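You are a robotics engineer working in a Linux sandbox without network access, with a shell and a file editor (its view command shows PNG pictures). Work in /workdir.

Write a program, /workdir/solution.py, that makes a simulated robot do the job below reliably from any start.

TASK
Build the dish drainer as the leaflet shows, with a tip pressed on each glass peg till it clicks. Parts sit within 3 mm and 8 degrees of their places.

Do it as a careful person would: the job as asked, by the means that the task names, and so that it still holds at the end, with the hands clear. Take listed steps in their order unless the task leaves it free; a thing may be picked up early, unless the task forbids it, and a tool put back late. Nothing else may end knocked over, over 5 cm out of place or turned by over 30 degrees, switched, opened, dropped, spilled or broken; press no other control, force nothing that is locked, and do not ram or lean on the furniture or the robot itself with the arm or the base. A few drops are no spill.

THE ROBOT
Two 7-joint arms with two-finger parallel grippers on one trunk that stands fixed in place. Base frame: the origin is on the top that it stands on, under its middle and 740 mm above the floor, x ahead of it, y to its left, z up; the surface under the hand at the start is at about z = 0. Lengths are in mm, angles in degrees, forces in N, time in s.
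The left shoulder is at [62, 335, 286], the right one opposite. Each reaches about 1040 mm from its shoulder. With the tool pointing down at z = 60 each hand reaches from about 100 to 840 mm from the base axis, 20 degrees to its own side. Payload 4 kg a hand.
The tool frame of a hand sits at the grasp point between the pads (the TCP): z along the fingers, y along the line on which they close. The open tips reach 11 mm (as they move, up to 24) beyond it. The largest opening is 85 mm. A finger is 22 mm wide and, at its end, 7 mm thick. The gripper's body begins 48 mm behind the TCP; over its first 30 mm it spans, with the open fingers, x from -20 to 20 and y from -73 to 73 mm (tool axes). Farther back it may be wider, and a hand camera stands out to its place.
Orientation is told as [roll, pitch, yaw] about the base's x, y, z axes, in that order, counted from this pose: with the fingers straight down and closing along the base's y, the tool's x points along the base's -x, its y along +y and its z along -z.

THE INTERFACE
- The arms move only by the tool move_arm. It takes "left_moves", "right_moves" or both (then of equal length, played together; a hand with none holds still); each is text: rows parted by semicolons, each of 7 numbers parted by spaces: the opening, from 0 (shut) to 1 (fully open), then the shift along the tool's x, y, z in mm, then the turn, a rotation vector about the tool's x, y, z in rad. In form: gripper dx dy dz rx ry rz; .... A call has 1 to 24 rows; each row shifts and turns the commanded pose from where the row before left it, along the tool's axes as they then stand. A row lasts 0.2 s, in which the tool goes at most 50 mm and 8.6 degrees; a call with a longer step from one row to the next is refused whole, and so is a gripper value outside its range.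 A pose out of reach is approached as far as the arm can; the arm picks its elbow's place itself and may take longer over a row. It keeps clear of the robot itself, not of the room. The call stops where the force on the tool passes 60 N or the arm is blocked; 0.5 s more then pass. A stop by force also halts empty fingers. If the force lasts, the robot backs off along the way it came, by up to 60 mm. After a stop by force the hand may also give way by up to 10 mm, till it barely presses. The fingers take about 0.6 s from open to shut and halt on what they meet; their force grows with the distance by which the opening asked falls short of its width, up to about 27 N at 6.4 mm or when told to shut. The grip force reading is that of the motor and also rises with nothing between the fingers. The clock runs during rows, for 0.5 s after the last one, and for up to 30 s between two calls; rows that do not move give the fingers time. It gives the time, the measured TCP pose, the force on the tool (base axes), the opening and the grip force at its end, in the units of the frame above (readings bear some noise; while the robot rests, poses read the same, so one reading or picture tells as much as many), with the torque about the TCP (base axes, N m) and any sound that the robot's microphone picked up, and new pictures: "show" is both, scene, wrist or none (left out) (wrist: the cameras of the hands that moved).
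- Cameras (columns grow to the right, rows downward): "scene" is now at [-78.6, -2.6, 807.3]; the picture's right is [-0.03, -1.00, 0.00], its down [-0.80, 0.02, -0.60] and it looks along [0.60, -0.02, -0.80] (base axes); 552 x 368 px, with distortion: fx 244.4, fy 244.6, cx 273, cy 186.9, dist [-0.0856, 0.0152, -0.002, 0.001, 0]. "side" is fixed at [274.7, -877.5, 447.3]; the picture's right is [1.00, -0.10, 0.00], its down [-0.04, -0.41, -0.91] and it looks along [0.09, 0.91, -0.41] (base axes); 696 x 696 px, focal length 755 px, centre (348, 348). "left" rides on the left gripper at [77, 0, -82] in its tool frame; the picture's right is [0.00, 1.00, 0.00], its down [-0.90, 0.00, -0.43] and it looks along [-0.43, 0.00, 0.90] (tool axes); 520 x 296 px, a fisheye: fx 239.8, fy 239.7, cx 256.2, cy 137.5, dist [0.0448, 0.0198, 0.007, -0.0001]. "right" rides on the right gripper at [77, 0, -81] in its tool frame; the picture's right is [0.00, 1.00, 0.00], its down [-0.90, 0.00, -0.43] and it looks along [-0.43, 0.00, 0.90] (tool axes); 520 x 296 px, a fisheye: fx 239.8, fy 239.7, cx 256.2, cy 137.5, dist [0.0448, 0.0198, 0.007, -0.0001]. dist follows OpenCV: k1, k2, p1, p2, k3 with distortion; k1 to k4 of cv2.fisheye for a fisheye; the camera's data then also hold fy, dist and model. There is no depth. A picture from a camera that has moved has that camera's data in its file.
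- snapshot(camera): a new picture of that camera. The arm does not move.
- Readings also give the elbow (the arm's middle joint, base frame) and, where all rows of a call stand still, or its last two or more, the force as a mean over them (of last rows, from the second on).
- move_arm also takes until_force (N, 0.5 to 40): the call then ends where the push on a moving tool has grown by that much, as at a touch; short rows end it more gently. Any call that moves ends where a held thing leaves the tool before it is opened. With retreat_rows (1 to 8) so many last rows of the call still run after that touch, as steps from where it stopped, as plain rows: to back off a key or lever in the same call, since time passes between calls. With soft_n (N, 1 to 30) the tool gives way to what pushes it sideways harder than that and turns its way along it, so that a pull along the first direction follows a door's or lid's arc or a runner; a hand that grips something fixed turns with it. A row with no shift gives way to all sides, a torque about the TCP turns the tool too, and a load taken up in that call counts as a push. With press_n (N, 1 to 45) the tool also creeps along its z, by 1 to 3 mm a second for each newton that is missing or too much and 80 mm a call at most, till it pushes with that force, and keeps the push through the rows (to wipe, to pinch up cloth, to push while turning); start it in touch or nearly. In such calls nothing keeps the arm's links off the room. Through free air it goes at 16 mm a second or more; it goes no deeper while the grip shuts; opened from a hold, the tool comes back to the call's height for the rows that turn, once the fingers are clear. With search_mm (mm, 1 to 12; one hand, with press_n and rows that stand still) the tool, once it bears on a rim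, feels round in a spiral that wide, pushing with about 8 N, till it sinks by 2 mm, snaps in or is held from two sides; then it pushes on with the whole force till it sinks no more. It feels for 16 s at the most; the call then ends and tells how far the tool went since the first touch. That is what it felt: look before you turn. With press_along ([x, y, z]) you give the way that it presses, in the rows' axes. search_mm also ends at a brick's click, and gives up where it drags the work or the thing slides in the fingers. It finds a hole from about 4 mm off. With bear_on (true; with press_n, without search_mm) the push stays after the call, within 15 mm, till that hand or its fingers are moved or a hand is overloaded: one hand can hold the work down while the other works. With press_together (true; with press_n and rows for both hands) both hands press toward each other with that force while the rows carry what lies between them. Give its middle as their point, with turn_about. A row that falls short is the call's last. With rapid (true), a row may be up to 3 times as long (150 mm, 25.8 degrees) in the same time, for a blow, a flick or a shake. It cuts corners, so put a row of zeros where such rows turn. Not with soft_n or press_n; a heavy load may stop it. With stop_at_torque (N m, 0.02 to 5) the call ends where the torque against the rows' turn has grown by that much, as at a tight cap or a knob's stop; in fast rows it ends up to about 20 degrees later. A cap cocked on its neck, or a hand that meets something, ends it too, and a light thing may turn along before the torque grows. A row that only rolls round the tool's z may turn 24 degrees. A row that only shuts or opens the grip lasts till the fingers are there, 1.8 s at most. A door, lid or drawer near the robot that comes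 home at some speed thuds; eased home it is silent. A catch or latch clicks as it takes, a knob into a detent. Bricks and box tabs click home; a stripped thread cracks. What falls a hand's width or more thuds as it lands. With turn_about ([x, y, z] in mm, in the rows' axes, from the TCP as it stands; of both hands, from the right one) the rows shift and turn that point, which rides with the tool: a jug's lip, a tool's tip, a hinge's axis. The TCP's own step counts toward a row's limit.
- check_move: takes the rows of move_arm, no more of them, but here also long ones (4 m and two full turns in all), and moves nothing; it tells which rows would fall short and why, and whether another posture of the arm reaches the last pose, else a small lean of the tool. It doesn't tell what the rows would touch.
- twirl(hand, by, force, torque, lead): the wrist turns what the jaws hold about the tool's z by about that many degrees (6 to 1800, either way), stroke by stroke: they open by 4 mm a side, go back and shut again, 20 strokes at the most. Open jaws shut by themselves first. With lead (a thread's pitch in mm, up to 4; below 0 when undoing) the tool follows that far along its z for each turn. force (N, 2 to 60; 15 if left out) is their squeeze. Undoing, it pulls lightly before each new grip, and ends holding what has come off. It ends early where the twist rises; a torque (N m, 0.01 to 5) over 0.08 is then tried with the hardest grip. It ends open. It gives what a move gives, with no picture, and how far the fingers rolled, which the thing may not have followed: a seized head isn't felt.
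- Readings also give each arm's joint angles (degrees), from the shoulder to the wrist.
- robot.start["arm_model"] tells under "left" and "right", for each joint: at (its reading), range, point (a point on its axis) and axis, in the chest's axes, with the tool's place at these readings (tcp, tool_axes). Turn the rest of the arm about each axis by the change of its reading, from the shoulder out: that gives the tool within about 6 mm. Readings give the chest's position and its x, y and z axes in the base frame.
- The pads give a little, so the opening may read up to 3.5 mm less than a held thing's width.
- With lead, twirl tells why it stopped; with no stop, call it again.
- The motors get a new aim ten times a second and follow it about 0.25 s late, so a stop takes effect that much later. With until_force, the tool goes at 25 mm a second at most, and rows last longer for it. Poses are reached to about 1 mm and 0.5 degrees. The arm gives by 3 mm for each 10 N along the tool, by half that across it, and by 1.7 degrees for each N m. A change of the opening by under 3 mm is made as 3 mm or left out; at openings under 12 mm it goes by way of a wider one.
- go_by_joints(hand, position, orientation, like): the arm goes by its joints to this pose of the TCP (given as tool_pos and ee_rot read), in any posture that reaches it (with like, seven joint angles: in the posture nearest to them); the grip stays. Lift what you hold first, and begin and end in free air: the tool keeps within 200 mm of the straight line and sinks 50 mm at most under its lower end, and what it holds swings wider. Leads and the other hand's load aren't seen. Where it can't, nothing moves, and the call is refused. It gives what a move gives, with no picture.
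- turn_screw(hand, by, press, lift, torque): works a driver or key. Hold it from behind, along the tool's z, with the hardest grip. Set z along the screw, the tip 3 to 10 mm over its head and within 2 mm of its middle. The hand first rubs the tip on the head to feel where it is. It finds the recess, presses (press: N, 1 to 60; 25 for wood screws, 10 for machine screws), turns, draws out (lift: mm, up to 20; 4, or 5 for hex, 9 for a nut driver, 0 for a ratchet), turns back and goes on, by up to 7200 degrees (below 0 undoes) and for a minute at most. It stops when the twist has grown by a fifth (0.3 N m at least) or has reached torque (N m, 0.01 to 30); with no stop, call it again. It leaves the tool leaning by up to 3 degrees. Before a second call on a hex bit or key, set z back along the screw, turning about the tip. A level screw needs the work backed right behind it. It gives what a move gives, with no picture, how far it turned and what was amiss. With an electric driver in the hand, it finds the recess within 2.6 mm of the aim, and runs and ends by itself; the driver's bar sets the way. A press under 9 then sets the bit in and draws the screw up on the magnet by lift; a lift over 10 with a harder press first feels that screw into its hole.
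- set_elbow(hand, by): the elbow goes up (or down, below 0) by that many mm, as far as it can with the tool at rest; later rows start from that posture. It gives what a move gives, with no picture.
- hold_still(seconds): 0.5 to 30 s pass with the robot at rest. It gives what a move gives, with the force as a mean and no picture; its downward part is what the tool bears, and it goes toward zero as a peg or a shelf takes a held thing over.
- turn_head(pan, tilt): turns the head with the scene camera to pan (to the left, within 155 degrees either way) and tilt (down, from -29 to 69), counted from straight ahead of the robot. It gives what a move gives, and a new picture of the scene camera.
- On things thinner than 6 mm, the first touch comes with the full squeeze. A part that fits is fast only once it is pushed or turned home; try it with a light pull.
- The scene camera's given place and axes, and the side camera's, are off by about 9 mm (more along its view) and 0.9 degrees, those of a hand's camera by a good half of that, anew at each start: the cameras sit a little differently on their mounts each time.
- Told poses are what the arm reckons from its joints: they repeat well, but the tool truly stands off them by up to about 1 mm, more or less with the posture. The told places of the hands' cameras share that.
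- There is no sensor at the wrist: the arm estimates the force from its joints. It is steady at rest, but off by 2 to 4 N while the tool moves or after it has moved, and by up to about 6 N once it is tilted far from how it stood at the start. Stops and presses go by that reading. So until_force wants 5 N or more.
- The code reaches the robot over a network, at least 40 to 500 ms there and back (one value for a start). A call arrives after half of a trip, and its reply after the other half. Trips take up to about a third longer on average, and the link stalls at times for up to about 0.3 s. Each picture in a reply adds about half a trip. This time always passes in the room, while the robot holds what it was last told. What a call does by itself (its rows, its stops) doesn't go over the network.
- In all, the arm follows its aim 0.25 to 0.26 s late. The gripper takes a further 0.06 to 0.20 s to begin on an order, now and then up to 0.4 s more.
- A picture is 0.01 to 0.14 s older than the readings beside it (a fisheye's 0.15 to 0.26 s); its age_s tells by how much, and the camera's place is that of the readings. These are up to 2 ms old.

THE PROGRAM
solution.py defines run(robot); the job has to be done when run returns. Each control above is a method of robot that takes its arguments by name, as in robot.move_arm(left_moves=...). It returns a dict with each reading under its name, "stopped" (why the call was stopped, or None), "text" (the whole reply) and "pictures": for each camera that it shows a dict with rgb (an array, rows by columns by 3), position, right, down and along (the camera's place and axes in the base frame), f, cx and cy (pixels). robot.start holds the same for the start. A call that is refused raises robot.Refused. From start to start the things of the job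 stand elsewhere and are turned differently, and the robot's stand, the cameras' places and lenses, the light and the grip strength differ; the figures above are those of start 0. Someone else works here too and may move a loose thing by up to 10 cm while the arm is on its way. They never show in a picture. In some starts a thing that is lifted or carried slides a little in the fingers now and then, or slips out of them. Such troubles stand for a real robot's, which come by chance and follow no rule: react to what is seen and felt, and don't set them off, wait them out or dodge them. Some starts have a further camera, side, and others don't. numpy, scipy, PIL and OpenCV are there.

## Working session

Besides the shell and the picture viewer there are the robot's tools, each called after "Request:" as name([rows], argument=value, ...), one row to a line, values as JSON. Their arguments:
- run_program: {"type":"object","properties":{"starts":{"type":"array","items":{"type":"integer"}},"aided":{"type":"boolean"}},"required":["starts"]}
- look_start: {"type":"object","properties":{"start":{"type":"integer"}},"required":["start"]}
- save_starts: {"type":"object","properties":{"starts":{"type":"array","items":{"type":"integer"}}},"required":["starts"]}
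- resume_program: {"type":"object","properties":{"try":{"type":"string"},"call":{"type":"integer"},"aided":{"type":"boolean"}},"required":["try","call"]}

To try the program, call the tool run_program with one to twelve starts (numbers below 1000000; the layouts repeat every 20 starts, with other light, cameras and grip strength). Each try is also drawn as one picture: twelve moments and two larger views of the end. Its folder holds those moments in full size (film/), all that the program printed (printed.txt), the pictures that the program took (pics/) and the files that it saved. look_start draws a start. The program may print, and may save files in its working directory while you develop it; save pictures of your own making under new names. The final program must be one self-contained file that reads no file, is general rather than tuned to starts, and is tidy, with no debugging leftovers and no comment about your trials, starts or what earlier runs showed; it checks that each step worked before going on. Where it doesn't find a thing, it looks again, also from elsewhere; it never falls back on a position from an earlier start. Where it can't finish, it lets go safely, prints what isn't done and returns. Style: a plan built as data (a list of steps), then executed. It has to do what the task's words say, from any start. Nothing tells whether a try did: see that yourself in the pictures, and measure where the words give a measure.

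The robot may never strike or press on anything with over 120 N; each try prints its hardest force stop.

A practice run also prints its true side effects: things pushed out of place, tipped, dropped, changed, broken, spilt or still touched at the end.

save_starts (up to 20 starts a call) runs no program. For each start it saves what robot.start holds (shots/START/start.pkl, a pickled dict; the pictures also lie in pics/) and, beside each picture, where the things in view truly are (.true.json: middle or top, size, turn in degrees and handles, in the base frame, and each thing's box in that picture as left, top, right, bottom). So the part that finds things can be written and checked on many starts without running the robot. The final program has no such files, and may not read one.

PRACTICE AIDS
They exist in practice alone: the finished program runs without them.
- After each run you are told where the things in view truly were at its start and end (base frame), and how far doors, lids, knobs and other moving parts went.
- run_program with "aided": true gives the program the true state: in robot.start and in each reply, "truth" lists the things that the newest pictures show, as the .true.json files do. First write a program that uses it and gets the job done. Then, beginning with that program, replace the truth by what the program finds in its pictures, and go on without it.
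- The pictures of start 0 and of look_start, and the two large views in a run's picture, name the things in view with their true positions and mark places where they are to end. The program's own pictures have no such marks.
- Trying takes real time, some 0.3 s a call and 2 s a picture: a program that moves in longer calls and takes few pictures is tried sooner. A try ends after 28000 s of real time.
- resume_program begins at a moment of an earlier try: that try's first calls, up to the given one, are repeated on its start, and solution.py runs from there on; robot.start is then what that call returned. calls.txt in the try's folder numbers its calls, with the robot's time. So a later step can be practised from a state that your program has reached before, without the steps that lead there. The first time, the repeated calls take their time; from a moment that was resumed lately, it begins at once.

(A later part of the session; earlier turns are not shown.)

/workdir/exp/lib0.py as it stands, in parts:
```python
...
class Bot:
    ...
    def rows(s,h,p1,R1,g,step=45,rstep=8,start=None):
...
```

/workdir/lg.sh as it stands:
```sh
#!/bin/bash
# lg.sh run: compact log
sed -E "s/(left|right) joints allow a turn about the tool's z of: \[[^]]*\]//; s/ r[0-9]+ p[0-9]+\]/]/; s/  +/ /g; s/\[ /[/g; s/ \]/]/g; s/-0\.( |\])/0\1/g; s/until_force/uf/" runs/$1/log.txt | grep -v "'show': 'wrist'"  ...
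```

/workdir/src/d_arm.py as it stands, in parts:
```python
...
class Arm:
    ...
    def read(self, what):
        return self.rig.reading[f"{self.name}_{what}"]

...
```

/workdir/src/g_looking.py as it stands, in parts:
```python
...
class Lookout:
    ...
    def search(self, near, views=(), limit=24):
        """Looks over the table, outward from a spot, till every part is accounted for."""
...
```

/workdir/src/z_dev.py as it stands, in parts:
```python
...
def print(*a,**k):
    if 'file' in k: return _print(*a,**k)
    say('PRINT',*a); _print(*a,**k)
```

View /workdir/v/m.png

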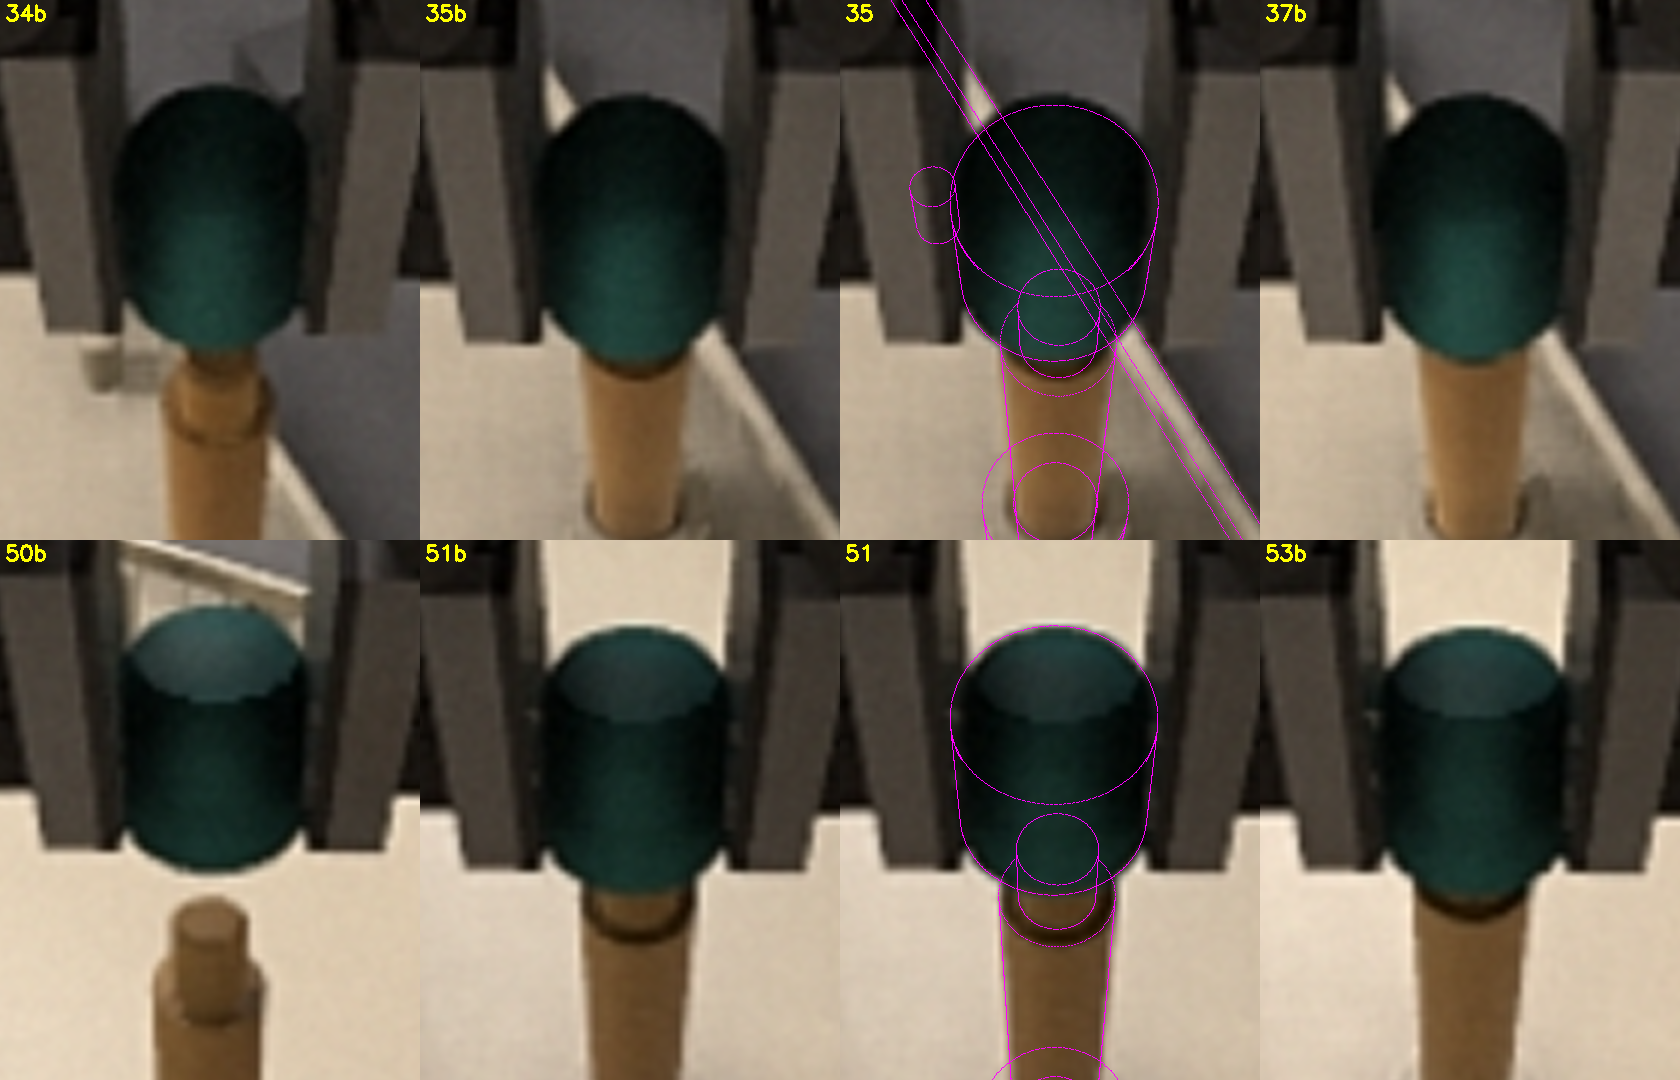

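```bash
cd /workdir && cat > tl.sh <<'E'
#!/bin/bash
# tl.sh run from [to]: very compact insertion log
./lg.sh $1 230 | sed -n "/===== $2/,/===== ${3:-XXX}/p" | sed -E 's/stopped in row ([0-9]+) \((left|right) hand\): /ST /; s/\{.uf.: ([0-9]+)\}/uf\1/; s/ w [0-9.]+//; s/^\[([0-9]+)s c([0-9]+)\]/\2/; s/foot \[([^ ]+ [^ ]+ [^ ]+) [^]]*\]/[\1]/; s/load \[([^ ]+ [^ ]+ [^ ]+) [^ ]+ ([^ ]+) [^]]*\]/L[\1 ry\2]/; s/ tool \[[^]]*\]//; s/the force on the tool changed.*//; s/F \[[^ ]+ [^ ]+ ([^ ]+)\]/F\1/; s/mv [0-9]+ //; s/\{\} //' | awk '/^[0-9]+ (uf[0-9]+ )?\[/{sub(/^[0-9]+ /,""); printf " | %s",$0; next}{printf "\n%s",$0}'
E
chmod +x tl.sh; ./tl.sh 012_start31 "tip 1" | cut -c1-330;  ./tl.sh 012_start34 "tip 1" | cut -c1-330
```

```text
141 ===== tip 1
147 view 31 (2.4s)
148 job 0.7s tip[214.1, 98.6, 21.1] tilt0 yaw-0 d188 L0.48 right g0 cost0.68 pick tilt0 cam30 place tilt0 cam30
153 view 32 (1.9s)
157 taken L[-0.2 0. -0.2 ry-0.2] | [-249.6 -39.1 12.6] F-0.4 | [0.6 1.2 23.7] F1.9
161 align 33 L[-0.6 -0.1 -0.1 ry0.2] ok 0.65 TRUE[-0.3 0.4 -0.7] | uf7 [-0.6 -0.2 16.] F1.
163 align 34 L[0.1 -0.2 -0.2 ry0.4] ok 0.69 TRUE[-0.7 0.2 0.6] | uf7 [2.1 -2.5 12.1] F0.2 | uf7 [3. -1.7 9.4] F2.3 ST F | [1.8 -2.8 13.7] F-0.5
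166 gauge [-0.2 0. 0.2]
167 align 35 L[-0.1 -0.1 -0.1 ry0.3] ok 0.79 TRUE[-0.9 0 0.7] | uf7 [-0.3 0.4 11.8] F-0.1 | uf7 [0.2 0.5 5.6] F4.3 | [0.3 0.8 5.1] F6.4 | [1. 0.4 4.2] F8.8 | [0.7 0.6 3.7] F9.7 | [1. 1.3 3.1] F12. | [0.8 0.5 -0.8] F10.7 heard: snap | [0.4 0.1 -0.6] F8.1
178 misfit tip 1 [36] [0.9 2.9] 1.0
178 ===== tip 2
183 view 37 (1.8s) -tip[215.5, -27.4, 21.3] tilt0 yaw-0 d189 L0.19; +tip[215.5, -27.4, 21.3] tilt0 yaw0 d189 L0.51;
184 job 0.6s tip[215.5, -27.4, 21.3] tilt0 yaw0 d189 L0.51 right g0 cost0.68 pick tilt0 cam60 place tilt0 cam30
189 view 38 (5.0s) -tip[215.6, -27.6, 21.3] tilt0 yaw-0 d162 L0.51; +tip[215.6, -27.6, 21.3] tilt0 yaw-0 d162 L0.52;
193 taken L[-0.5 0. -0.3 ry0.1] | [-250. -100.8 13.8] F-0.8 | [-0.3 0.6 24.] F-0.3
197 align 39 L[-0.4 0 -0.6 ry0.8] ok 0.59 | uf7 [-0.2 -0.1 15.9] F-0.9
199 align 40 L[0.2 0. -0.2 ry0] ok 0.55 | uf7 [1.1 -3.1 11.9] F-0.6 | uf7 [2.5 -2.7 9.] F1.4 ST F | [1.4 -2.8 13.4] F0.4
202 gauge [0.2 0 -0.3]
203 align 41 L[0. 0 -0.1 ry0.1] ok 0.66 | uf7 [0 -0.3 11.9] F0.7 | uf7 [-0.1 0.2 9.3] F1. ST F | [-0.4 0.1 13.3] F0.3
207 align 42 L[0 -0.1 0. ry0.1] ok 0.62 | uf7 [0. -0.2 12.1] F-0.3 | uf7 [0.4 0.5 9.3] F1.6 ST F | [0 -0.4 13.8] F0.2
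211 align 43 L[0. 0.1 0. ry-0.1] ok 0.70 | uf7 [-0.9 -0.8 12.2] F-0.5 | uf7 [-1.2 -0.4 5.3] F4. | [-0.5 -0.2 4.7] F6.5 | [-0.5 0.6 3.9] F7.7 | [-0.4 0.3 3.4] F9.5 | [0. 0.4 3.1] F10.5 | [-1.2 -0.5 -1.] F10.9 heard: snap | [-1.4 -1.1 -0.9] F6.9
222 misfit tip 2 [44] [0.1 0.9] 1.0
222 ===== tip 3
227 view 45 (6.5s)
231 view 46 (6.5s) -tip[181.9, -236.4, 10.2] tilt0 yaw-0 d208 L0.06; +tip[181.9, -236.4, 10.2] tilt0 yaw-0 d210 L0.25;
232 job 0.7s tip[269.7, -240.4, 21.2] tilt0 yaw-0 d187 L0.25 left g0 cost1.20 pick tilt0 cam-90 place tilt0 cam-30
240 FORGET tip[269.7, -240.4, 21.2] tilt0 yaw-0 d187 L0.25
240 view 47 (15.0s) -tip[182.2, -237.8, 10.2] tilt0 yaw-0 d198 L0.25; -tip[269.7, -240.4, 21.2] tilt0 yaw-0 d187 L0.25; +tip[182.1, -237.8, 10.2] tilt0 yaw-0 d198 L0.60; +tip[253.1, -150.9, 21.2] tilt0 yaw-0 d223 L0.24;
240 PRINT tip 3: things are not as they were last seen round the peg tip
246 view 48 (1.8s)
247 job 0.6s tip[253.4, -151.4, 21.2] tilt0 yaw-0 d190 L0.70 left g0 cost0.60 pick tilt0 cam-120 place tilt0 cam-60
252 view 49 (6.4s)
256 taken L[0.1 0. 0 ry0.1] | [-211. -161.6 14.] F-1.2 | [-0.6 0.7 22.8] F-0.3
260 align 50 L[-0.3 -0.2 0.1 ry-0.2] ok 0.58 | uf7 [-0.1 0 15.9] F-0.2
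262 align 51 L[0. 0. 0 ry0.] ok 0.60 | uf7 [-3. -1.1 11.8] F-0.3 | uf7 [-3.2 -2.1 9.1] F1.7 ST F | [-3.6 -1.6 13.6] F-1.3
265 gauge [0.1 0 -0.2]
266 align 52 L[0 -0.1 0.1 ry-0.1] ok 0.63 | uf7 [0. 0.1 12.6] F-1.6 | uf7 [0.5 -0.3 5.5] F3.8 | [0.8 -0.5 4.5] F5.8 | [0.8 -0.5 4.] F6.6 | [1.1 -0.4 3.1] F9.8 | [-0.3 0.2 -0.7] F6.8 heard: snap | [-0.4 0.5 -0.7] F4.8
276 misfit tip 3 [53] [-1.3 1.3] 1.0
276 ===== tip 4
277 job 0.3s tip[228.3, -224.0, 21.1] tilt0 yaw-0 d177 L0.34 left g0 cost0.60 pick tilt0 cam-90 place tilt0 cam-30
280 view 54 (2.3s) -tip[228.1, -223.8, 21.2] tilt0 yaw-0 d163 L0.34; +tip[228.1, -223.8, 21.2] tilt0 yaw-0 d163 L0.46;
284 taken L[-0.3 0. 0.3 ry0.2] | [-236.4 -169.9 12.2] F-1.8 | [-0.3 -0.6 23.8] F-0.8
288 align 55 L[-0.3 -0.2 0.1 ry-0.3] ok 0.66 | uf7 [0.3 0.3 15.7] F0.8
290 align 56 L[-0.1 0. 0. ry0] ok 0.62 | uf7 [-1.4 -3. 12.1] F0.1 | uf7 [-2.2 -3.9 9.1] F3.4 ST F | [-2.2 -2.9 13.7] F-1.
293 gauge [0.1 0 -0.2]
294 align 57 L[0 -0.1 0.1 ry-0.1] ok 0.63 | uf7 [-0.4 -0.3 12.4] F0.5 | uf7 [0.5 -0.8 8.9] F2.4 ST F | [0.2 -0.1 14.1] F-0.6
298 align 58 L[0. 0. 0. ry0.] ok 0.57 | uf7 [0 0.3 12.4] F0. | uf7 [0.2 -0.6 8.8] F2.2 ST F | [-0.1 0.4 13.6] F-0.9
302 align 59 L[0 0. 0 ry0] ok 0.60 | uf7 [-0.6 0.5 12.6] F0. | uf7 [-0.5 -0.1 5.8] F5.1 | [-0.6 0. 4.2] F5.3 | [-0.4 -0.3 3.7] F8.1 | [-0.1 0 2.9] F9.6 | [-0.4 -0.5 2.1] F10.8 | [-1.3 0.2 -1.7] F9.6 heard: snap | [-1.1 0.6 -1.6] F7.
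313 misfit tip 4 [60] [-2.4 0.5] 1.0
313 ===== tip 5
314 job 0.5s tip[182.0, -237.7, 10.1] tilt0 yaw0 d198 L0.60 left g0 cost0.61 pick tilt0 cam-90 place tilt1 cam-30
317 view 61 (5.2s) -tip[182.2, -238.0, 10.1] tilt0 yaw-0 d163 L0.60; +tip[182.2, -238.0, 10.1] tilt0 yaw-0 d163 L0.52;
321 taken L[-0.6 0. 0.8 ry0.1] | [-284.7 -120.5 54.5] F-1.2 | [-0.5 0.4 23.7] F0.3
325 align 62 L[-0.3 -0.1 0.1 ry-0.4] ok 0.64 | uf7 [0. 0.3 16.5] F-0.6
327 align 63 L[-0.1 0 0.1 ry-0.2] ok 0.69 | uf7 [-1.6 -3.2 12.6] F-0.9 | uf7 [-1.2 -4.4 6.7] F1.3 ST F | [-0.3 -3.9 14.] F-1.2
330 gauge [1.8 -0.1 -2.5]
331 align 64 L[0.1 -0.2 0.3 ry-0.6] ok 0.62 | uf7 [0.1 0.4 11.9] F-0.7 | uf7 [0.6 -0.3 8.8] F2.1 ST F | [-0.5 0.4 12.9] F-0.1
335 align 65 L[0 0. 0 ry0.] ok 0.60 | uf7 [0.6 0.1 13.2] F1. | uf7 [1.2 -0.4 8.4] F6.2 | [0.1 0.5 10.9] F0.
339 align 66 L[0.2 -0.2 -0.1 ry0.4] ok 0.62 | uf7 [-0.6 0.8 11.9] F-0.7 | uf7 [0.1 0.2 5.6] F3.7 | [-1. 0.7 4.3] F3.6 | [-0.8 0.2 3.5] F5.7 | [0 -0.4 2.7] F8.6 | [-0.2 -0.2 2.3] F10.1 | [-0.4 -0.3 -0.6] F7.6 heard: snap | [-0.6 0.5 -1.9] F7.2
350 misfit tip 5 [67] [-4. 0.2] 1.0
350 ===== REVIEW
357 misfit peg 1 [68, 69, 70] [0.1 0.7] 0.89
357 misfit peg 2 [68, 69, 70] [-3.5 0.4] 0.88
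357 misfit peg 3 [68, 69, 70] [0 0.3] 0.88
357 misfit peg 4 [68, 69, 70] [0 0.2] 0.8
357 misfit peg 5 [68, 69, 70] [0 0.3] 0.81
357 misfit tip 1 [68, 69, 70] [-0.9 0.9] 0.99
357 misfit tip 2 [68, 69, 70] [-0.8 2.9] 0.99
357 misfit tip 3 [68, 69, 70] [-0.4 1.5] 1.0
357 misfit tip 4 [68, 69, 70] [-0.5 0.2] 1.0
357 misfit tip 5 [68, 69, 70] [0.3 2.9] 1.0
359 PRINT The dish drainer is built.

144 ===== tip 1
150 view 34 (12.5s) -tip[174.4, 172.2, 10.2] tilt0 yaw0 d185 L-0.01; -tip[146.2, 6.4, 10.4] tilt0 yaw0 d194 L0.05; +tip[174.4, 172.2, 10.2] tilt0 yaw0 d185 L0.17; +tip[146.2, 6.5, 10.4] tilt0 yaw0 d195 L0.31;
157 view 35 (2.5s)
158 job 5.3s tip[173.6, 171.8, 10.2] tilt0 yaw0 d180 L0.71 left g6 cost2.09 pick tilt15 cam-60 place tilt17 cam-30
166 view 36 (1.5s) -tip[174.3, 172.0, 10.2] tilt0 yaw0 d161 L0.71; +tip[174.3, 172.0, 10.2] tilt0 yaw0 d161 L0.53;
170 taken L[0.2 0. -0.2 ry0.1] | [-290.4 -215.4 10.] F-0.1 | [0 -0.7 22.8] F-0.8
174 align 37 L[-0.7 0.1 -0.4 ry-0.4] ok 0.43 TRUE[1. -0.5 -0.4] | uf7 [-0.4 -0.2 15.9] F0.9
176 align 38 L[0.2 -0.2 -0.3 ry0.4] ok 0.51 TRUE[0.6 -0.2 -0.1] | uf7 [-2.2 -3.4 12.] F-2.2 | uf7 [-1.4 -2.7 10.] F0.2 ST F | [-2.7 -2.6 14.] F-1.1
179 gauge [-0.7 0. 1.]
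180 align 39 L[0. 0 -0.1 ry0.] ok 0.60 TRUE[1.6 -0.1 -0.7] | uf7 [-0.1 -0.7 11.3] F-2.3 | uf7 [0.7 0 8.9] F-0.4 ST F | [-0.6 -0.4 13.8] F-0.7
184 align 40 L[-0.1 0. 0.1 ry0] ok 0.57 TRUE[1. 0.4 -0.7] | uf7 [-0.6 0.4 12.] F-1.3 | uf7 [0.3 0.5 9.] F-0.4 ST F | [0.2 0.6 13.7] F-1.
188 align 41 L[0. 0 -0.1 ry0.] ok 0.62 TRUE[0.8 -0.6 -0.8] | uf7 [-1.5 0.4 12.] F0.1 | uf7 [-0.5 0.2 4.8] F3.9 | [-0.6 0.7 4.] F6.9 | [-0.2 0.3 3.5] F9.5 | [-1.1 0.7 -1.] F6. heard: snap | [-1.3 0.5 -0.9] F3.
197 misfit tip 1 [42] [0.6 2.3] 0.94
197 ===== tip 2
198 job 0.8s tip[232.2, 94.1, 21.2] tilt0 yaw0 d125 L0.68 left g0 cost0.96 pick tilt0 cam-60 place tilt0 cam30
201 view 43 (1.9s) -tip[231.4, 94.9, 21.2] tilt0 yaw-0 d159 L0.68; +tip[231.4, 94.9, 21.2] tilt0 yaw-0 d159 L0.52;
205 taken L[0.4 0. 0.7 ry-0.2] | [-232. -229.6 13.6] F-0.5 | [-0.4 -1.9 23.7] F0.8
209 align 44 L[-0.2 -0.1 0.5 ry-1.2] ok 0.58 | uf7 [-1.2 0.3 15.9] F-0.1
211 align 45 L[0. 0. -0.1 ry0.1] ok 0.59 | uf7 [1. -2.6 12.4] F1.6 | uf7 [2.7 -2.7 10.7] F3.3 ST F | [0.3 -3.6 13.7] F0.7
214 gauge [-1. 0. 1.4]
215 align 46 L[0. 0 -0.2 ry0.4] ok 0.58 | uf7 [0. 0.4 11.9] F-0.4 | uf7 [1. 0 9.3] F1.8 ST F | [-0.2 -0.3 13.5] F-1.2
219 align 47 L[0. 0. 0 ry0.] ok 0.76 | uf7 [0 0.2 11.9] F1. | uf7 [0.9 0.1 9.3] F2.1 ST F | [-0.1 -0.2 13.9] F0.6
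223 align 48 L[0 0. 0.1 ry-0.1] ok 0.60 | uf7 [-1.3 -0.5 12.2] F0. | uf7 [-0.1 -0.6 5.1] F5.4 | [-0.1 0 3.8] F9.5 | [-0.1 0.3 3.4] F9.5 | [0.5 -0.4 2.8] F11.9 | [-1.8 -0.2 -1.2] F9.6 heard: snap | [-2.3 -0.4 -1.2] F6.3
233 misfit tip 2 [49] [-0.7 0.6] 1.0
233 ===== tip 3
234 job 0.5s tip[146.2, 6.5, 10.4] tilt0 yaw0 d195 L0.31 left g0 cost0.88 pick tilt0 cam-120 place tilt1 cam-0
238 view 50 (6.1s)
242 taken L[0.1 0. 0.4 ry-0.1] | [-319.3 -254. 9.9] F-0.6 | [-0.9 -0.4 24.1] F0.4
246 align 51 L[0 -0.1 0.5 ry-1.] ok 0.65 | uf7 [-0.5 0.2 16.4] F0.6
248 align 52 L[0. 0 0 ry0.1] ok 0.65 | uf7 [0.8 -3.6 12.2] F-0.2 | uf7 [1.4 -4.3 9.7] F1.4 ST F | [-0.5 -4.4 13.6] F-0.7
251 gauge [-0.4 0. 0.5]
252 align 53 L[0 0. 0 ry0] ok 0.64 | uf7 [0.2 -0.4 12.] F-0.3 | uf7 [1.4 0.2 9.5] F0.6 ST F | [0.9 0.2 14.1] F0.8
256 align 54 L[0 0. 0. ry0.] ok 0.62 | uf7 [-0.3 0. 12.1] F1.1 | uf7 [-0.1 -0.1 4.6] F5.6 | [-0.1 -0.2 3.9] F7.1 | [0.6 -0.3 3.4] F10.2 | [0.8 -0.5 2.8] F11.5 | [-0.3 -0.3 -1.1] F10.6 heard: snap | [-0.6 -0.4 -1.] F5.9
266 misfit tip 3 [55] [-1.5 0.3] 1.0
266 ===== tip 4
267 job 0.5s tip[157.8, -77.6, 10.3] tilt0 yaw-0 d149 L0.46 left g0 cost0.83 pick tilt0 cam-90 place tilt1 cam-0
270 view 56 (1.5s) -tip[158.3, -78.7, 10.4] tilt0 yaw-0 d158 L0.46; +tip[158.3, -78.7, 10.4] tilt0 yaw-0 d158 L0.59;
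274 taken L[-0.2 0. 0.3 ry0.2] | [-305.7 -272.3 11.4] F2. | [-0.1 -0.6 23.7] F0.6
278 align 57 L[-0.1 0 0.2 ry-0.8] ok 0.60 | uf7 [-0.1 -0.4 17.] F0.4
280 align 58 L[0 0 0 ry0.2] ok 0.64 | uf7 [-0.3 -3.7 12.4] F1.4 | uf7 [0.9 -4.3 9.6] F1.7 ST F | [-0.8 -3.2 13.6] F-0.7
283 gauge [-0.3 0. 0.4]
284 align 59 L[0 0 0 ry0.] ok 0.62 | uf7 [-0.1 0.1 12.1] F-0.6 | uf7 [0.2 -0.3 9.3] F2.8 ST F | [-0.4 0.2 14.] F2.
288 align 60 L[0 0.1 0. ry-0.1] ok 0.63 | uf7 [0.2 0.1 12.1] F0.7 | uf7 [1.4 -0.4 9.8] F2.7 ST F | [0 0.3 13.9] F0.7
292 align 61 L[8.2 0 -4.9 ry-11.8] ok 0.73 | uf7 [-1.2 -0.6 13.] F4.9 | uf7 [-1.4 -0.2 11.1] F2.7 ST F | [-0.6 0.1 13.8] F-0.2
296 align 62 L[-0.9 0 0.9 ry1.3] ok 0.65 | uf7 [1.2 0.2 12.] F-0.6 | uf7 [2. -0.1 10.5] F0.3 ST F | [1.5 0. 14.] F1.
300 align 63 L[0.8 0 -0.6 ry-1.1] ok 0.77 | uf7 [0.1 -1. 12.] F1.6 | uf7 [1. -1.2 11.5] F2.6 ST F | [-0.2 -0.9 14.] F0.
304 align 64 L[-0.5 0 0.5 ry1.] ok 0.72 | uf7 [-0.5 1.1 12.1] F1.3 | uf7 [1.2 1.1 11.] F3.8 ST F | [-0.5 1. 14.4] F0.9
308 align 65 L[-0.5 0. 0.6 ry0.3] ok 0.74 | uf7 [-2.8 0.3 11.4] F1.6 | uf7 [-2.1 -0.2 10.2] F2. ST F | [-2.7 0. 13.8] F-0.2
312 align 66 L[1.2 0. -1.2 ry-1.] ok 0.67 | uf7 [2.8 0.1 12.3] F-0.1 | uf7 [2.7 -0.7 12.1] F0.9 ST F | [2.5 -0.3 14.2] F0.1
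316 align 67 L[-1.3 0 1.3 ry1.1] ok 0.67 | uf7 [-0.4 -0.2 12.6] F2. | uf7 [0.1 -0.3 10.] F2.6 ST F | [-0.9 0. 14.2] F1.4
319 PRINT tip 4: the peg tip does not go in
320 ! move_arm ST 
323 FORGET tip[461.8, 195.1, 129.4] tilt1 yaw-180 dinf L0.00
327 view 68 (0.8s) +tip[462.6, 196.0, 123.4] tilt4 yaw0 d0 L1.00;
327 search done; missing []
327 PRESS_HOME
331 ! move_arm ST 
337 misfit tip 4 [70] [-2. 0.7] 1.0
337 ===== tip 5
338 job 0.0s tip[227.9, -191.8, 10.5] tilt180 yaw0 d274 L0.31 None
338 job 0.0s tip[227.9, -191.8, 10.5] tilt180 yaw0 d274 L0.31 None
338 job 0.6s tip[227.9, -191.8, 10.5] tilt180 yaw0 d274 L0.31 None
338 job 4.7s tip[227.9, -191.8, 10.5] tilt180 yaw0 d274 L0.31 left g29 cost1.98 pick tilt20 cam0 place tilt20 cam-30
342 view 71 (1.2s) -tip[227.0, -191.8, 10.5] tilt180 yaw-0 d165 L0.31; +tip[227.0, -191.8, 10.5] tilt180 yaw-0 d165 L0.58;
346 taken L[0.3 0. 0.2 ry0.4]
346 SET_DOWN [331. 299. 52.]
350 align 72 L[-0.4 0.4 0.4 ry-0.4] ok 0.61
351 ! move_arm ST 
360 view 73 (2.1s) -tip[326.6, 301.5, 30.8] tilt180 yaw-211 d184 L0.00; +tip[326.7, 301.5, 30.9] tilt180 yaw-0 d184 L0.37;
361 job 0.0s tip[326.7, 301.5, 30.9] tilt180 yaw-0 d184 L0.37 None
361 job 0.0s tip[326.7, 301.5, 30.9] tilt180 yaw-0 d184 L0.37 None
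361 job 1.0s tip[326.7, 301.5, 30.9] tilt180 yaw-0 d184 L0.37 None
361 job 6.0s tip[326.7, 301.5, 30.9] tilt180 yaw-0 d184 L0.37 left g29 cost1.66 pick tilt20 cam-60 place tilt20 cam-60
366 view 74 (1.8s)
370 taken L[-0.2 0. 0.1 ry0.]
370 SET_DOWN [359. 266. 52.]
374 align 75 L[-0.7 0.1 0.6 ry0] ok 0.65
375 ! move_arm ST 
384 view 76 (2.2s)
388 view 77 (1.0s) -tip[355.0, 271.0, 30.8] tilt180 yaw-240 d188 L0.20; +tip[355.0, 271.1, 30.9] tilt180 yaw-0 d187 L0.49;
388 PRINT TIME UP
```

```bash
cd /workdir && ./tl.sh 012_start20 "tip 2" | cut -c1-330 | grep -v "^[0-9]* view" | head -64;  ./tl.sh 012_start36 "tip 3" | cut -c1-250 | head -30
```

```text
184 ===== tip 2
185 job 0.7s tip[183.9, -107.2, 10.2] tilt0 yaw0 d208 L0.41 left g0 cost1.24 pick tilt0 cam-120 place tilt1 cam-60
196 taken L[-0.4 0. 0 ry0.1] | [-280. -184.4 12.3] F2.6 | [-1. -0.5 23.3] F1.3
200 align 40 L[-0.1 0.1 1.4 ry-3.6] ok 0.67 | uf7 [-0.8 -0.1 16.5] F1.7
202 align 41 L[-0.4 0 0.4 ry0.] ok 0.56 | uf7 [-2.6 -2.6 11.8] F2.5 | uf7 [-2.8 -2. 7.7] F1. ST F | [-3. -2.6 13.9] F-1.
205 gauge [1.2 0 -1.4]
206 align 42 L[-0.1 0. 0. ry-0.2] ok 0.53 | uf7 [0.3 0 11.4] F-0.4 | uf7 [-0.1 -0.6 9.1] F0.7 ST F | [-0.2 0.7 13.4] F-1.2
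210 align 43 L[0. 0. 0.2 ry-0.2] ok 0.65 | uf7 [0.5 0.1 12.4] F-0.6 | uf7 [0.6 -0.4 9.] F1.9 ST F | [-0.2 0 14.1] F-1.8
214 align 44 L[0 -0.1 -0.1 ry0.2] ok 0.58 | uf7 [-0.5 1.5 12.2] F0.1 | uf7 [-0.2 0.2 5.4] F6.1 | [0.2 0.7 4.2] F5.1 | [-0.1 -0.1 3.4] F8.3 | [0.2 0 3.] F11.6 | [-0.6 1. -1.3] F12.9 heard: snap | [-1.4 1.8 -1.] F1.8
224 misfit tip 2 [45] [-0.2 0.4] 1.0
224 ===== tip 3
234 job 0.0s tip[158.9, -296.8, 8.5] tilt90 yaw-8 d182 L0.39 None
234 job 3.5s tip[249.1, -372.3, 21.3] tilt0 yaw-0 d270 L0.28 left g6 cost1.34 pick tilt15 cam60 place tilt15 cam60
243 taken L[-0.1 0. -1. ry-0.1] | [-215.6 -381.3 12.8] F-1.6 | [-0.6 -0.1 21.6] F2.9
247 align 49 L[-4. -0.1 -0.6 ry9.2] ok 0.63 | uf7 [0. -0.1 16.3] F0.1
249 align 50 L[-1.3 -0.2 -0.9 ry6.4] ok 0.64 | uf7 [3.4 -1.8 12.1] F0.2 | uf7 [3.4 -2.1 11.6] F1.9 ST F | [-0.2 -7. 13.5] F-3.1
252 gauge [-3.8 0.1 5.1]
253 align 51 L[0.2 0. 0 ry-0.2] ok 0.43 | uf7 [-0.1 0.4 11.8] F0.5 | uf7 [0.3 -0.4 5.7] F5.9 | [0.8 -1. 5.2] F8. | [0.6 -0.3 2.4] F6.8 | [0.3 -0.1 2.] F11.1 | [0.9 -0.9 2.] F13.1 | [1.2 -0.5 1.6] F15.7 | [1.2 -0.3 0.9] F15.8 | [1. -0.9 -0.5] F18.9 | [1. -0.7 -2.3] F16.7 | [0.8 -1. -3.1] F19.7 | [0.6 -0.9 -3.4] F22.9 | [1. 0.3 -5
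267 align 52 L[0.1 0.1 0.1 ry0.3] ok 0.13
267 PRINT tip 3: the peg tip has not taken
267 SET_DOWN [364. 65. 50.]
271 align 53 L[0.3 -0.4 0.2 ry0.3] ok 0.27
272 ! move_arm ST 
281 FORGET tip[356.0, 52.2, 31.4] tilt0 yaw-120 dinf L0.00
291 job 0.0s tip[367.6, 56.9, 29.6] tilt90 yaw72 d183 L0.35 None
291 job 0.0s tip[158.9, -296.8, 8.5] tilt90 yaw-8 d182 L0.39 None
296 job 0.0s tip[367.6, 56.9, 29.6] tilt90 yaw72 d183 L0.35 None
296 job 0.0s tip[158.9, -296.8, 8.5] tilt90 yaw-8 d182 L0.39 None
296 job 0.0s tip[239.0, -426.8, 8.6] tilt90 yaw-88 d184 L0.49 None
296 job 0.4s tip[367.6, 56.9, 29.6] tilt90 yaw72 d183 L0.35 None
296 job 1.9s tip[367.6, 56.9, 29.6] tilt90 yaw72 d183 L0.35 left g23 cost1.83 pick tilt0 cam-108 place tilt0 cam-90
305 taken L[-0.3 0. 0.5 ry0.]
305 SET_DOWN [356. 20. 50.]
309 align 59 L[-1.5 -0.2 -0.3 ry2.9] ok 0.59
310 ! move_arm ST 
324 job 0.0s tip[359.0, 22.7, 27.9] tilt86 yaw89 d186 L0.47 None
324 job 0.0s tip[158.9, -296.8, 8.5] tilt90 yaw-8 d182 L0.39 None
324 job 0.0s tip[239.0, -426.8, 8.6] tilt90 yaw-88 d184 L0.49 None
324 job 0.6s tip[359.0, 22.7, 27.9] tilt86 yaw89 d186 L0.47 None
324 job 1.9s tip[359.0, 22.7, 27.9] tilt86 yaw89 d186 L0.47 left g23 cost2.03 pick tilt4 cam-91 place tilt0 cam-90
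333 taken L[0.3 0. 0 ry-0.1]
333 SET_DOWN [356. 50. 50.]
337 align 63 L[-0.6 -0.1 0.6 ry-0.4] ok 0.56
338 ! move_arm ST 
352 job 0.0s tip[354.7, 50.0, 28.8] tilt89 yaw89 d184 L0.38 None
352 job 0.0s tip[158.9, -296.8, 8.5] tilt90 yaw-8 d182 L0.39 None
352 job 0.0s tip[239.0, -426.8, 8.6] tilt90 yaw-88 d184 L0.49 None
352 job 1.1s tip[354.7, 50.0, 28.8] tilt89 yaw89 d184 L0.38 None
352 job 3.0s tip[354.7, 50.0, 28.8] tilt89 yaw89 d184 L0.38 left g22 cost2.00 pick tilt1 cam89 place tilt0 cam90
361 taken L[0.5 0. 0 ry-0.1]
361 SET_DOWN [356. 20. 50.]
365 align 67 L[-2. -0.1 -0.3 ry0.] ok 0.93
366 ! move_arm ST 
380 job 0.0s tip[356.5, 22.2, 29.7] tilt90 yaw90 d184 L0.33 None
380 job 0.0s tip[158.9, -296.8, 8.5] tilt90 yaw-8 d182 L0.39 None
380 job 0.0s tip[239.0, -426.8, 8.6] tilt90 yaw-88 d184 L0.49 None
380 job 1.3s tip[356.5, 22.2, 29.7] tilt90 yaw90 d184 L0.33 None
380 job 4.4s tip[356.5, 22.2, 29.7] tilt90 yaw90 d184 L0.33 left g23 cost1.65 pick tilt0 cam-90 place tilt0 cam-90
389 taken L[0.2 0. 0.2 ry0.4]
389 SET_DOWN [356. 50. 50.]
393 align 71 L[-2.2 -0.1 0.2 ry2.4] ok 0.58
394 ! move_arm ST 
397 PRINT TIME UP

241 ===== tip 3
242 job 0.0s tip[179.8, -148.7, 9.7] tilt180 yaw-0 d187 L0.41 None
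242 job 3.8s tip[155.4, -282.8, 9.9] tilt0 yaw-0 d205 L0.41 left g6 cost1.47 pick tilt15 cam-30 place tilt15 cam-30
245 view 51 (1.9s) -tip[155.3, -282.8, 9.9] tilt0 yaw-0 d169 L0.41; +tip[155.3, -282.8, 9.9] tilt0 yaw0 d169 L0.65;
249 taken L[-0.4 0. -0.4 ry0.2] | [-307.4 -342.7 16.8] F-0.2
252 align 52 L[-0.2 0 0.6 ry-0.5] ok 0.67 | uf7 [-0.5 -0.3 15.9] F0.2
254 align 53 L[0.4 -0.1 -0.3 ry0.1] ok 0.66 | uf7 [-2.1 -4.1 12.6] F1.8 | uf7 [-1.6 -4.4 9.2] F2.6 ST F | [-2. -3.9 13.9] F1.
257 gauge [0 0. 0.]
258 align 54 L[-0.2 0 0.2 ry-0.1] ok 0.69 | uf7 [0 0.9 12.] F1.6 | uf7 [0.5 -0.1 8.6] F1.7 ST F | [-0.8 1. 13.7] F-0.2
262 align 55 L[0. 0.1 0 ry0] ok 0.71 | uf7 [0.1 0.7 11.9] F1. | uf7 [1. -0.2 8.9] F3.6 ST F | [-0.1 0.4 13.9] F1.
266 align 56 L[0 0 0 ry0.] ok 0.67 | uf7 [-0.9 0.7 12.5] F1.8 | uf7 [-1.7 1.2 4.6] F5.1 | [-0.7 0.1 3.9] F7.2 | [-0.7 0.5 3.] F8.8 | [-1. 0.4 2.5] F11.9 | [-0.9 0.7 -1.3] F8.2 heard: snap | [-1.4 0.8 -1.3] F5.2
276 misfit tip 3 [57] [-1.2 1.4] 1.0
276 ===== tip 4
277 job 0.0s tip[179.8, -148.7, 9.7] tilt180 yaw-0 d187 L0.41 None
277 job 1.4s tip[158.4, -318.9, 9.9] tilt0 yaw0 d220 L0.33 left g6 cost1.42 pick tilt15 cam0 place tilt15 cam30
280 view 58 (3.1s)
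284 taken L[0.2 0. 0.2 ry-0.2]
284 PRINT tip 4: the left arm has no free way to its goal
284 SET_DOWN [164. -319. 28.]
284 PRINT tip 4: the left arm has no free way to its goal
284 SET_DOWN [164. -319. 28.]
284 PRINT tip 4: the left arm has no free way to its goal
284 SET_DOWN [164. -319. 28.]
284 PRINT tip 4: the left arm has no free way to its goal
284 SET_DOWN [164. -319. 28.]
284 PRINT tip 4: the left arm has no free way to its goal
284 SET_DOWN [164. -319. 28.]
284 PRINT tip 4: the left arm has no free way to its goal
284 SET_DOWN [164. -319. 28.]
```

```bash
cd /workdir && cat > pk.py <<'E'
# pk.py runs...: pecks per insertion, with offsets (across, along) of the believed foot
import re,sys,numpy as np,collections
out=collections.defaultdict(list)
for run in sys.argv[1:]:
    L=open(run+'/log.txt').read().split('\n'); cur=None; rows=[]
    def flush():
        if rows: out[cur.split()[0]].append((run[-2:],cur,cam,list(rows)))
        rows.clear()
    for i,l in enumerate(L):
        m=re.search(r'===== (.*)',l)
        if m: flush(); cur=m[1]
        m=re.search(r'place tilt(\d+) cam(-?\d+)',l)
        if m: flush(); cam=float(m[2]); bad=False
        if 'gauge' in l and rows: rows[-1]='g'
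        m=re.search(r'align.*load \[([^\]]*)\]',l)
        if m and cur.startswith('tip') and abs(float(m[1].split()[4]))>3: rows.append('X')
        m=re.search(r"'until_force': 7\} foot \[([^\]]*)\]",l); m0=re.search(r"'until_force': 7\} foot \[([^\]]*)\]",L[i-1])
        if m and m0:
            a=np.array(m0[1].split(),float); b=np.array(m[1].split(),float); c,s=np.cos(np.radians(cam)),np.sin(np.radians(cam))
            rows.append(f"({-(a[0]*c+a[1]*s):.1f},{-a[0]*s+a[1]*c:.1f}){'+' if a[2]-b[2]>5.2 else '-'}")
    flush()
for k,v in out.items():
    if k in('tip','pot'):
        for r in v: print(r[0],r[1],int(r[2]),*r[3])
    else: print(k,*[f"{r[0]}:{sum(x!='g' for x in r[3])}" for r in v])
E
python3 pk.py runs/012_*
```

```text
peg 20:1 20:1 20:1 20:1 20:2 23:1 23:1 23:1 23:1 23:3 30:1 30:1 30:1 30:1 30:1 31:1 31:1 31:1 31:1 31:2 33:1 33:1 33:1 33:1 33:1 34:1 34:1 34:1 34:1 34:1 36:1 36:1 36:1 36:1 36:1
20 tip 1 60 g (0.4,0.7)- (0.1,0.6)+
20 tip 2 -60 X g (-0.2,0.3)- (-0.2,0.5)- (1.5,0.3)+
20 tip 3 60 X X g (-0.3,0.3)+
23 tip 1 -60 g (0.5,-0.6)- (-0.6,-0.5)+
23 tip 2 30 g (-0.0,0.1)+
23 tip 3 0 g (0.1,0.0)- (-0.4,-0.3)- (0.6,-0.2)+
23 tip 4 0 g (-0.0,-0.1)+
30 tip 1 -30 X g (0.8,-0.1)- (0.6,-0.4)- (1.5,-0.5)- (-0.8,0.0)- (-0.0,-1.6)- (-0.0,0.9)- (1.8,-0.5)- (-2.4,0.2)- (-0.0,0.7)-
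30 tip 2 30 X g (0.3,0.1)- (0.2,0.1)- (2.1,-0.4)- (-1.3,0.1)- (0.6,-1.3)- (0.2,0.8)- (2.4,0.0)- (-2.4,-0.8)- (-0.4,-0.0)-
30 tip 3 -90 X (-0.1,-3.2)+
31 tip 1 30 g (0.1,0.5)+
31 tip 2 30 g (0.1,-0.3)- (0.1,-0.2)- (1.2,-0.2)+
31 tip 3 -60 g (0.1,0.1)+
31 tip 4 -30 g (0.2,-0.5)- (0.1,0.3)- (0.8,0.1)+
31 tip 5 -30 g (0.1,0.4)- (-0.5,0.4)- (0.9,0.4)+
33 tip 1 60 X g (0.7,-0.4)+
33 tip 2 -30 g (-0.0,-0.0)- (-0.2,-0.5)- (0.9,-0.1)+
33 tip 3 -30 X g X (0.2,0.3)- X (0.2,1.0)- X (2.6,0.0)- (-0.4,1.1)- (4.9,-0.1)- X X
33 tip 3 -30 g (0.5,0.9)- (0.3,-0.1)- (0.5,0.1)+
33 tip 4 60 g (-0.2,0.2)+
34 tip 1 -30 g (-0.3,-0.7)- (0.7,0.0)- (1.5,-0.4)+
34 tip 2 30 g (-0.2,0.3)- (-0.1,0.2)- (1.4,0.2)+
34 tip 3 0 g (-0.2,-0.4)- (0.3,0.0)+
34 tip 4 0 g (0.1,0.1)- (-0.2,0.1)- X (1.2,-0.6)- (-1.2,0.2)- (-0.1,-1.0)- (0.5,1.1)- (2.8,0.3)- (-2.8,0.1)- (0.4,-0.2)-
36 tip 1 60 g (0.4,-0.1)- X (0.8,-0.6)- (-1.2,-0.6)- X (0.1,-0.8)+
36 tip 2 -60 g (0.3,-0.3)- (0.1,0.3)- (1.5,0.9)+
36 tip 3 -30 g (0.4,0.8)- (0.3,0.7)- (1.1,0.2)+
rail 21:1 21:1 22:1 22:1 25:1 25:1 28:1 28:2
hoop 21:1 21:2 21:1 21:1 21:1 21:2 22:1 22:2 22:1 22:2 22:1 22:1 25:1 25:1 25:1 25:1 25:1 25:1 28:2 28:1 28:1 28:2 28:2 28:1
21 pot 0 (-0.2,0.7)- g (-0.3,0.1)- (1.2,-0.1)- (-0.6,1.2)- (0.1,-0.6)- (-0.2,0.8)- (1.8,0.6)+
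22 pot 0 (0.9,-0.1)- g (0.5,0.7)- (1.3,0.0)- (-1.0,-0.2)- (-0.7,-1.3)- (-0.0,1.8)- (2.4,0.5)- (-1.6,-0.5)- (0.0,-0.7)-
22 pot 0 (-0.1,-0.2)- g (-0.5,0.0)- (0.7,0.4)- (-0.5,0.7)- (-0.2,-1.2)- (-0.0,1.8)- (2.7,0.7)- (-2.3,0.2)- (-0.1,-0.1)-
25 pot 0 (0.4,0.4)+
28 pot 0 (0.5,0.2)- g (0.4,-0.2)- (1.4,-0.4)- (-1.0,0.8)- (-0.2,-1.1)- (-0.5,1.4)- (2.8,-0.3)- (-2.3,-0.2)- (-0.2,0.6)-
28 pot 0 (0.2,0.1)- g (-0.2,0.1)- (1.1,0.0)- (-0.9,-0.1)- (-0.1,-1.2)- (0.1,1.9)- (2.8,0.9)- (-2.1,0.0)- (0.4,0.8)-
divider 21:2 25:1
```

```bash
cd /workdir && cat exp/res.py; ls exp; cat ed.py; sed -n 245,256p runs/012_start22/calls.txt | cut -c1-160; grep -n "^--- 25[01] " runs/012_start22/replies.txt | cut -c1-160
```

```text
def restore(robot,run,i):
    import pickle,glob
    base='/workdir/runs/'+run; now=robot.start; first=pickle.load(open(base+'/start.pkl','rb'))
    robot.start=dict(first,**now); rig=Rig(robot); sc=Scene(rig); d=pickle.load(open(f'{base}/views/{i}.pkl','rb'))
    KN={k.name:k for k in KINDS}
    def part(p):
        ch=[]
        for T,E,sp in p['chain']: f=Frame(E); f.T=T; f.spread=sp; ch.append(f)
        q=Part(KN[p['kind']],ch,p['seen'],p['standing']); q.slot=p['slot'] and next(x for x in PLAN if x.name==p['slot']); q.home=p.get('home',True); q.lead=p.get('lead',q.lead); q.inspected=p.get('inspected',False); q.fast=p.get('fast',True); return q
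    mounts=d.get('mounts')
    if not mounts:
        mounts={}
        for k in range(8,len(glob.glob(base+'/views/*'))): e=pickle.load(open(f'{base}/views/{k}.pkl','rb')); mounts[e['cam']]=e['mount']
    for a in rig.arms:
        a.error=d['error'][a.name]; a.mount=Frame(mounts[a.name])
        if a.name==d['cam']:
            arm=a
            if d['load']: a.load=part(d['load']); a.job=Job(None,Grasp(*d['grasp']),None,None,0); a.held_width=d.get('held') or a.opening; a.asked=0
    sc.kit=Frame(d['kit']); sc.parts=[part(p) for p in d['parts']]; sc.clutter=d['clutter']
    return rig,sc,arm
SL={s.name:s for s in PLAN}
e1.py
e2.py
e3.py
e4.py
e5.py
e6.py
e7.py
lib0.py
noise.py
part1.py
res.py
import sys
def sub(f,a,b,n=1):
    p='/workdir/src/'+f; s=open(p).read(); assert s.count(a)==n,(f,a[:60],s.count(a)); open(p,'w').write(s.replace(a,b))
def block(f,start,end,new):
    "replaces from the text start up to (not including) the text end; end None: to the end of the file"
    p='/workdir/src/'+f; s=open(p).read(); assert s.count(start)==1,(f,start,s.count(start)); i=s.index(start); j=len(s) if end is None else s.index(end,i+1); open(p,'w').write(s[:i]+new+s[j:])
245 547.9 s move_arm
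246 549.1 s move_arm
247 553.8 s go_by_joints
248 554.8 s move_arm
249 555.9 s move_arm
250 559.7 s move_arm
251 560.7 s move_arm
252 565.8 s move_arm
253 567.7 s move_arm
254 568.5 s move_arm
255 569.6 s move_arm
256 573.8 s move_arm
5598:--- 250 move_arm {'left_moves': '0.00000 -0.15681 -0.00459 1.70082 -0.00066 0.00224 -0.00080;..', 'until_force': 7}
5620:--- 251 move_arm {'left_moves': '0.00000 0.00000 0.00000 0.00000 0.00000 0.00000 0.00000; 0.0..', 'show': 'wrist'}
```

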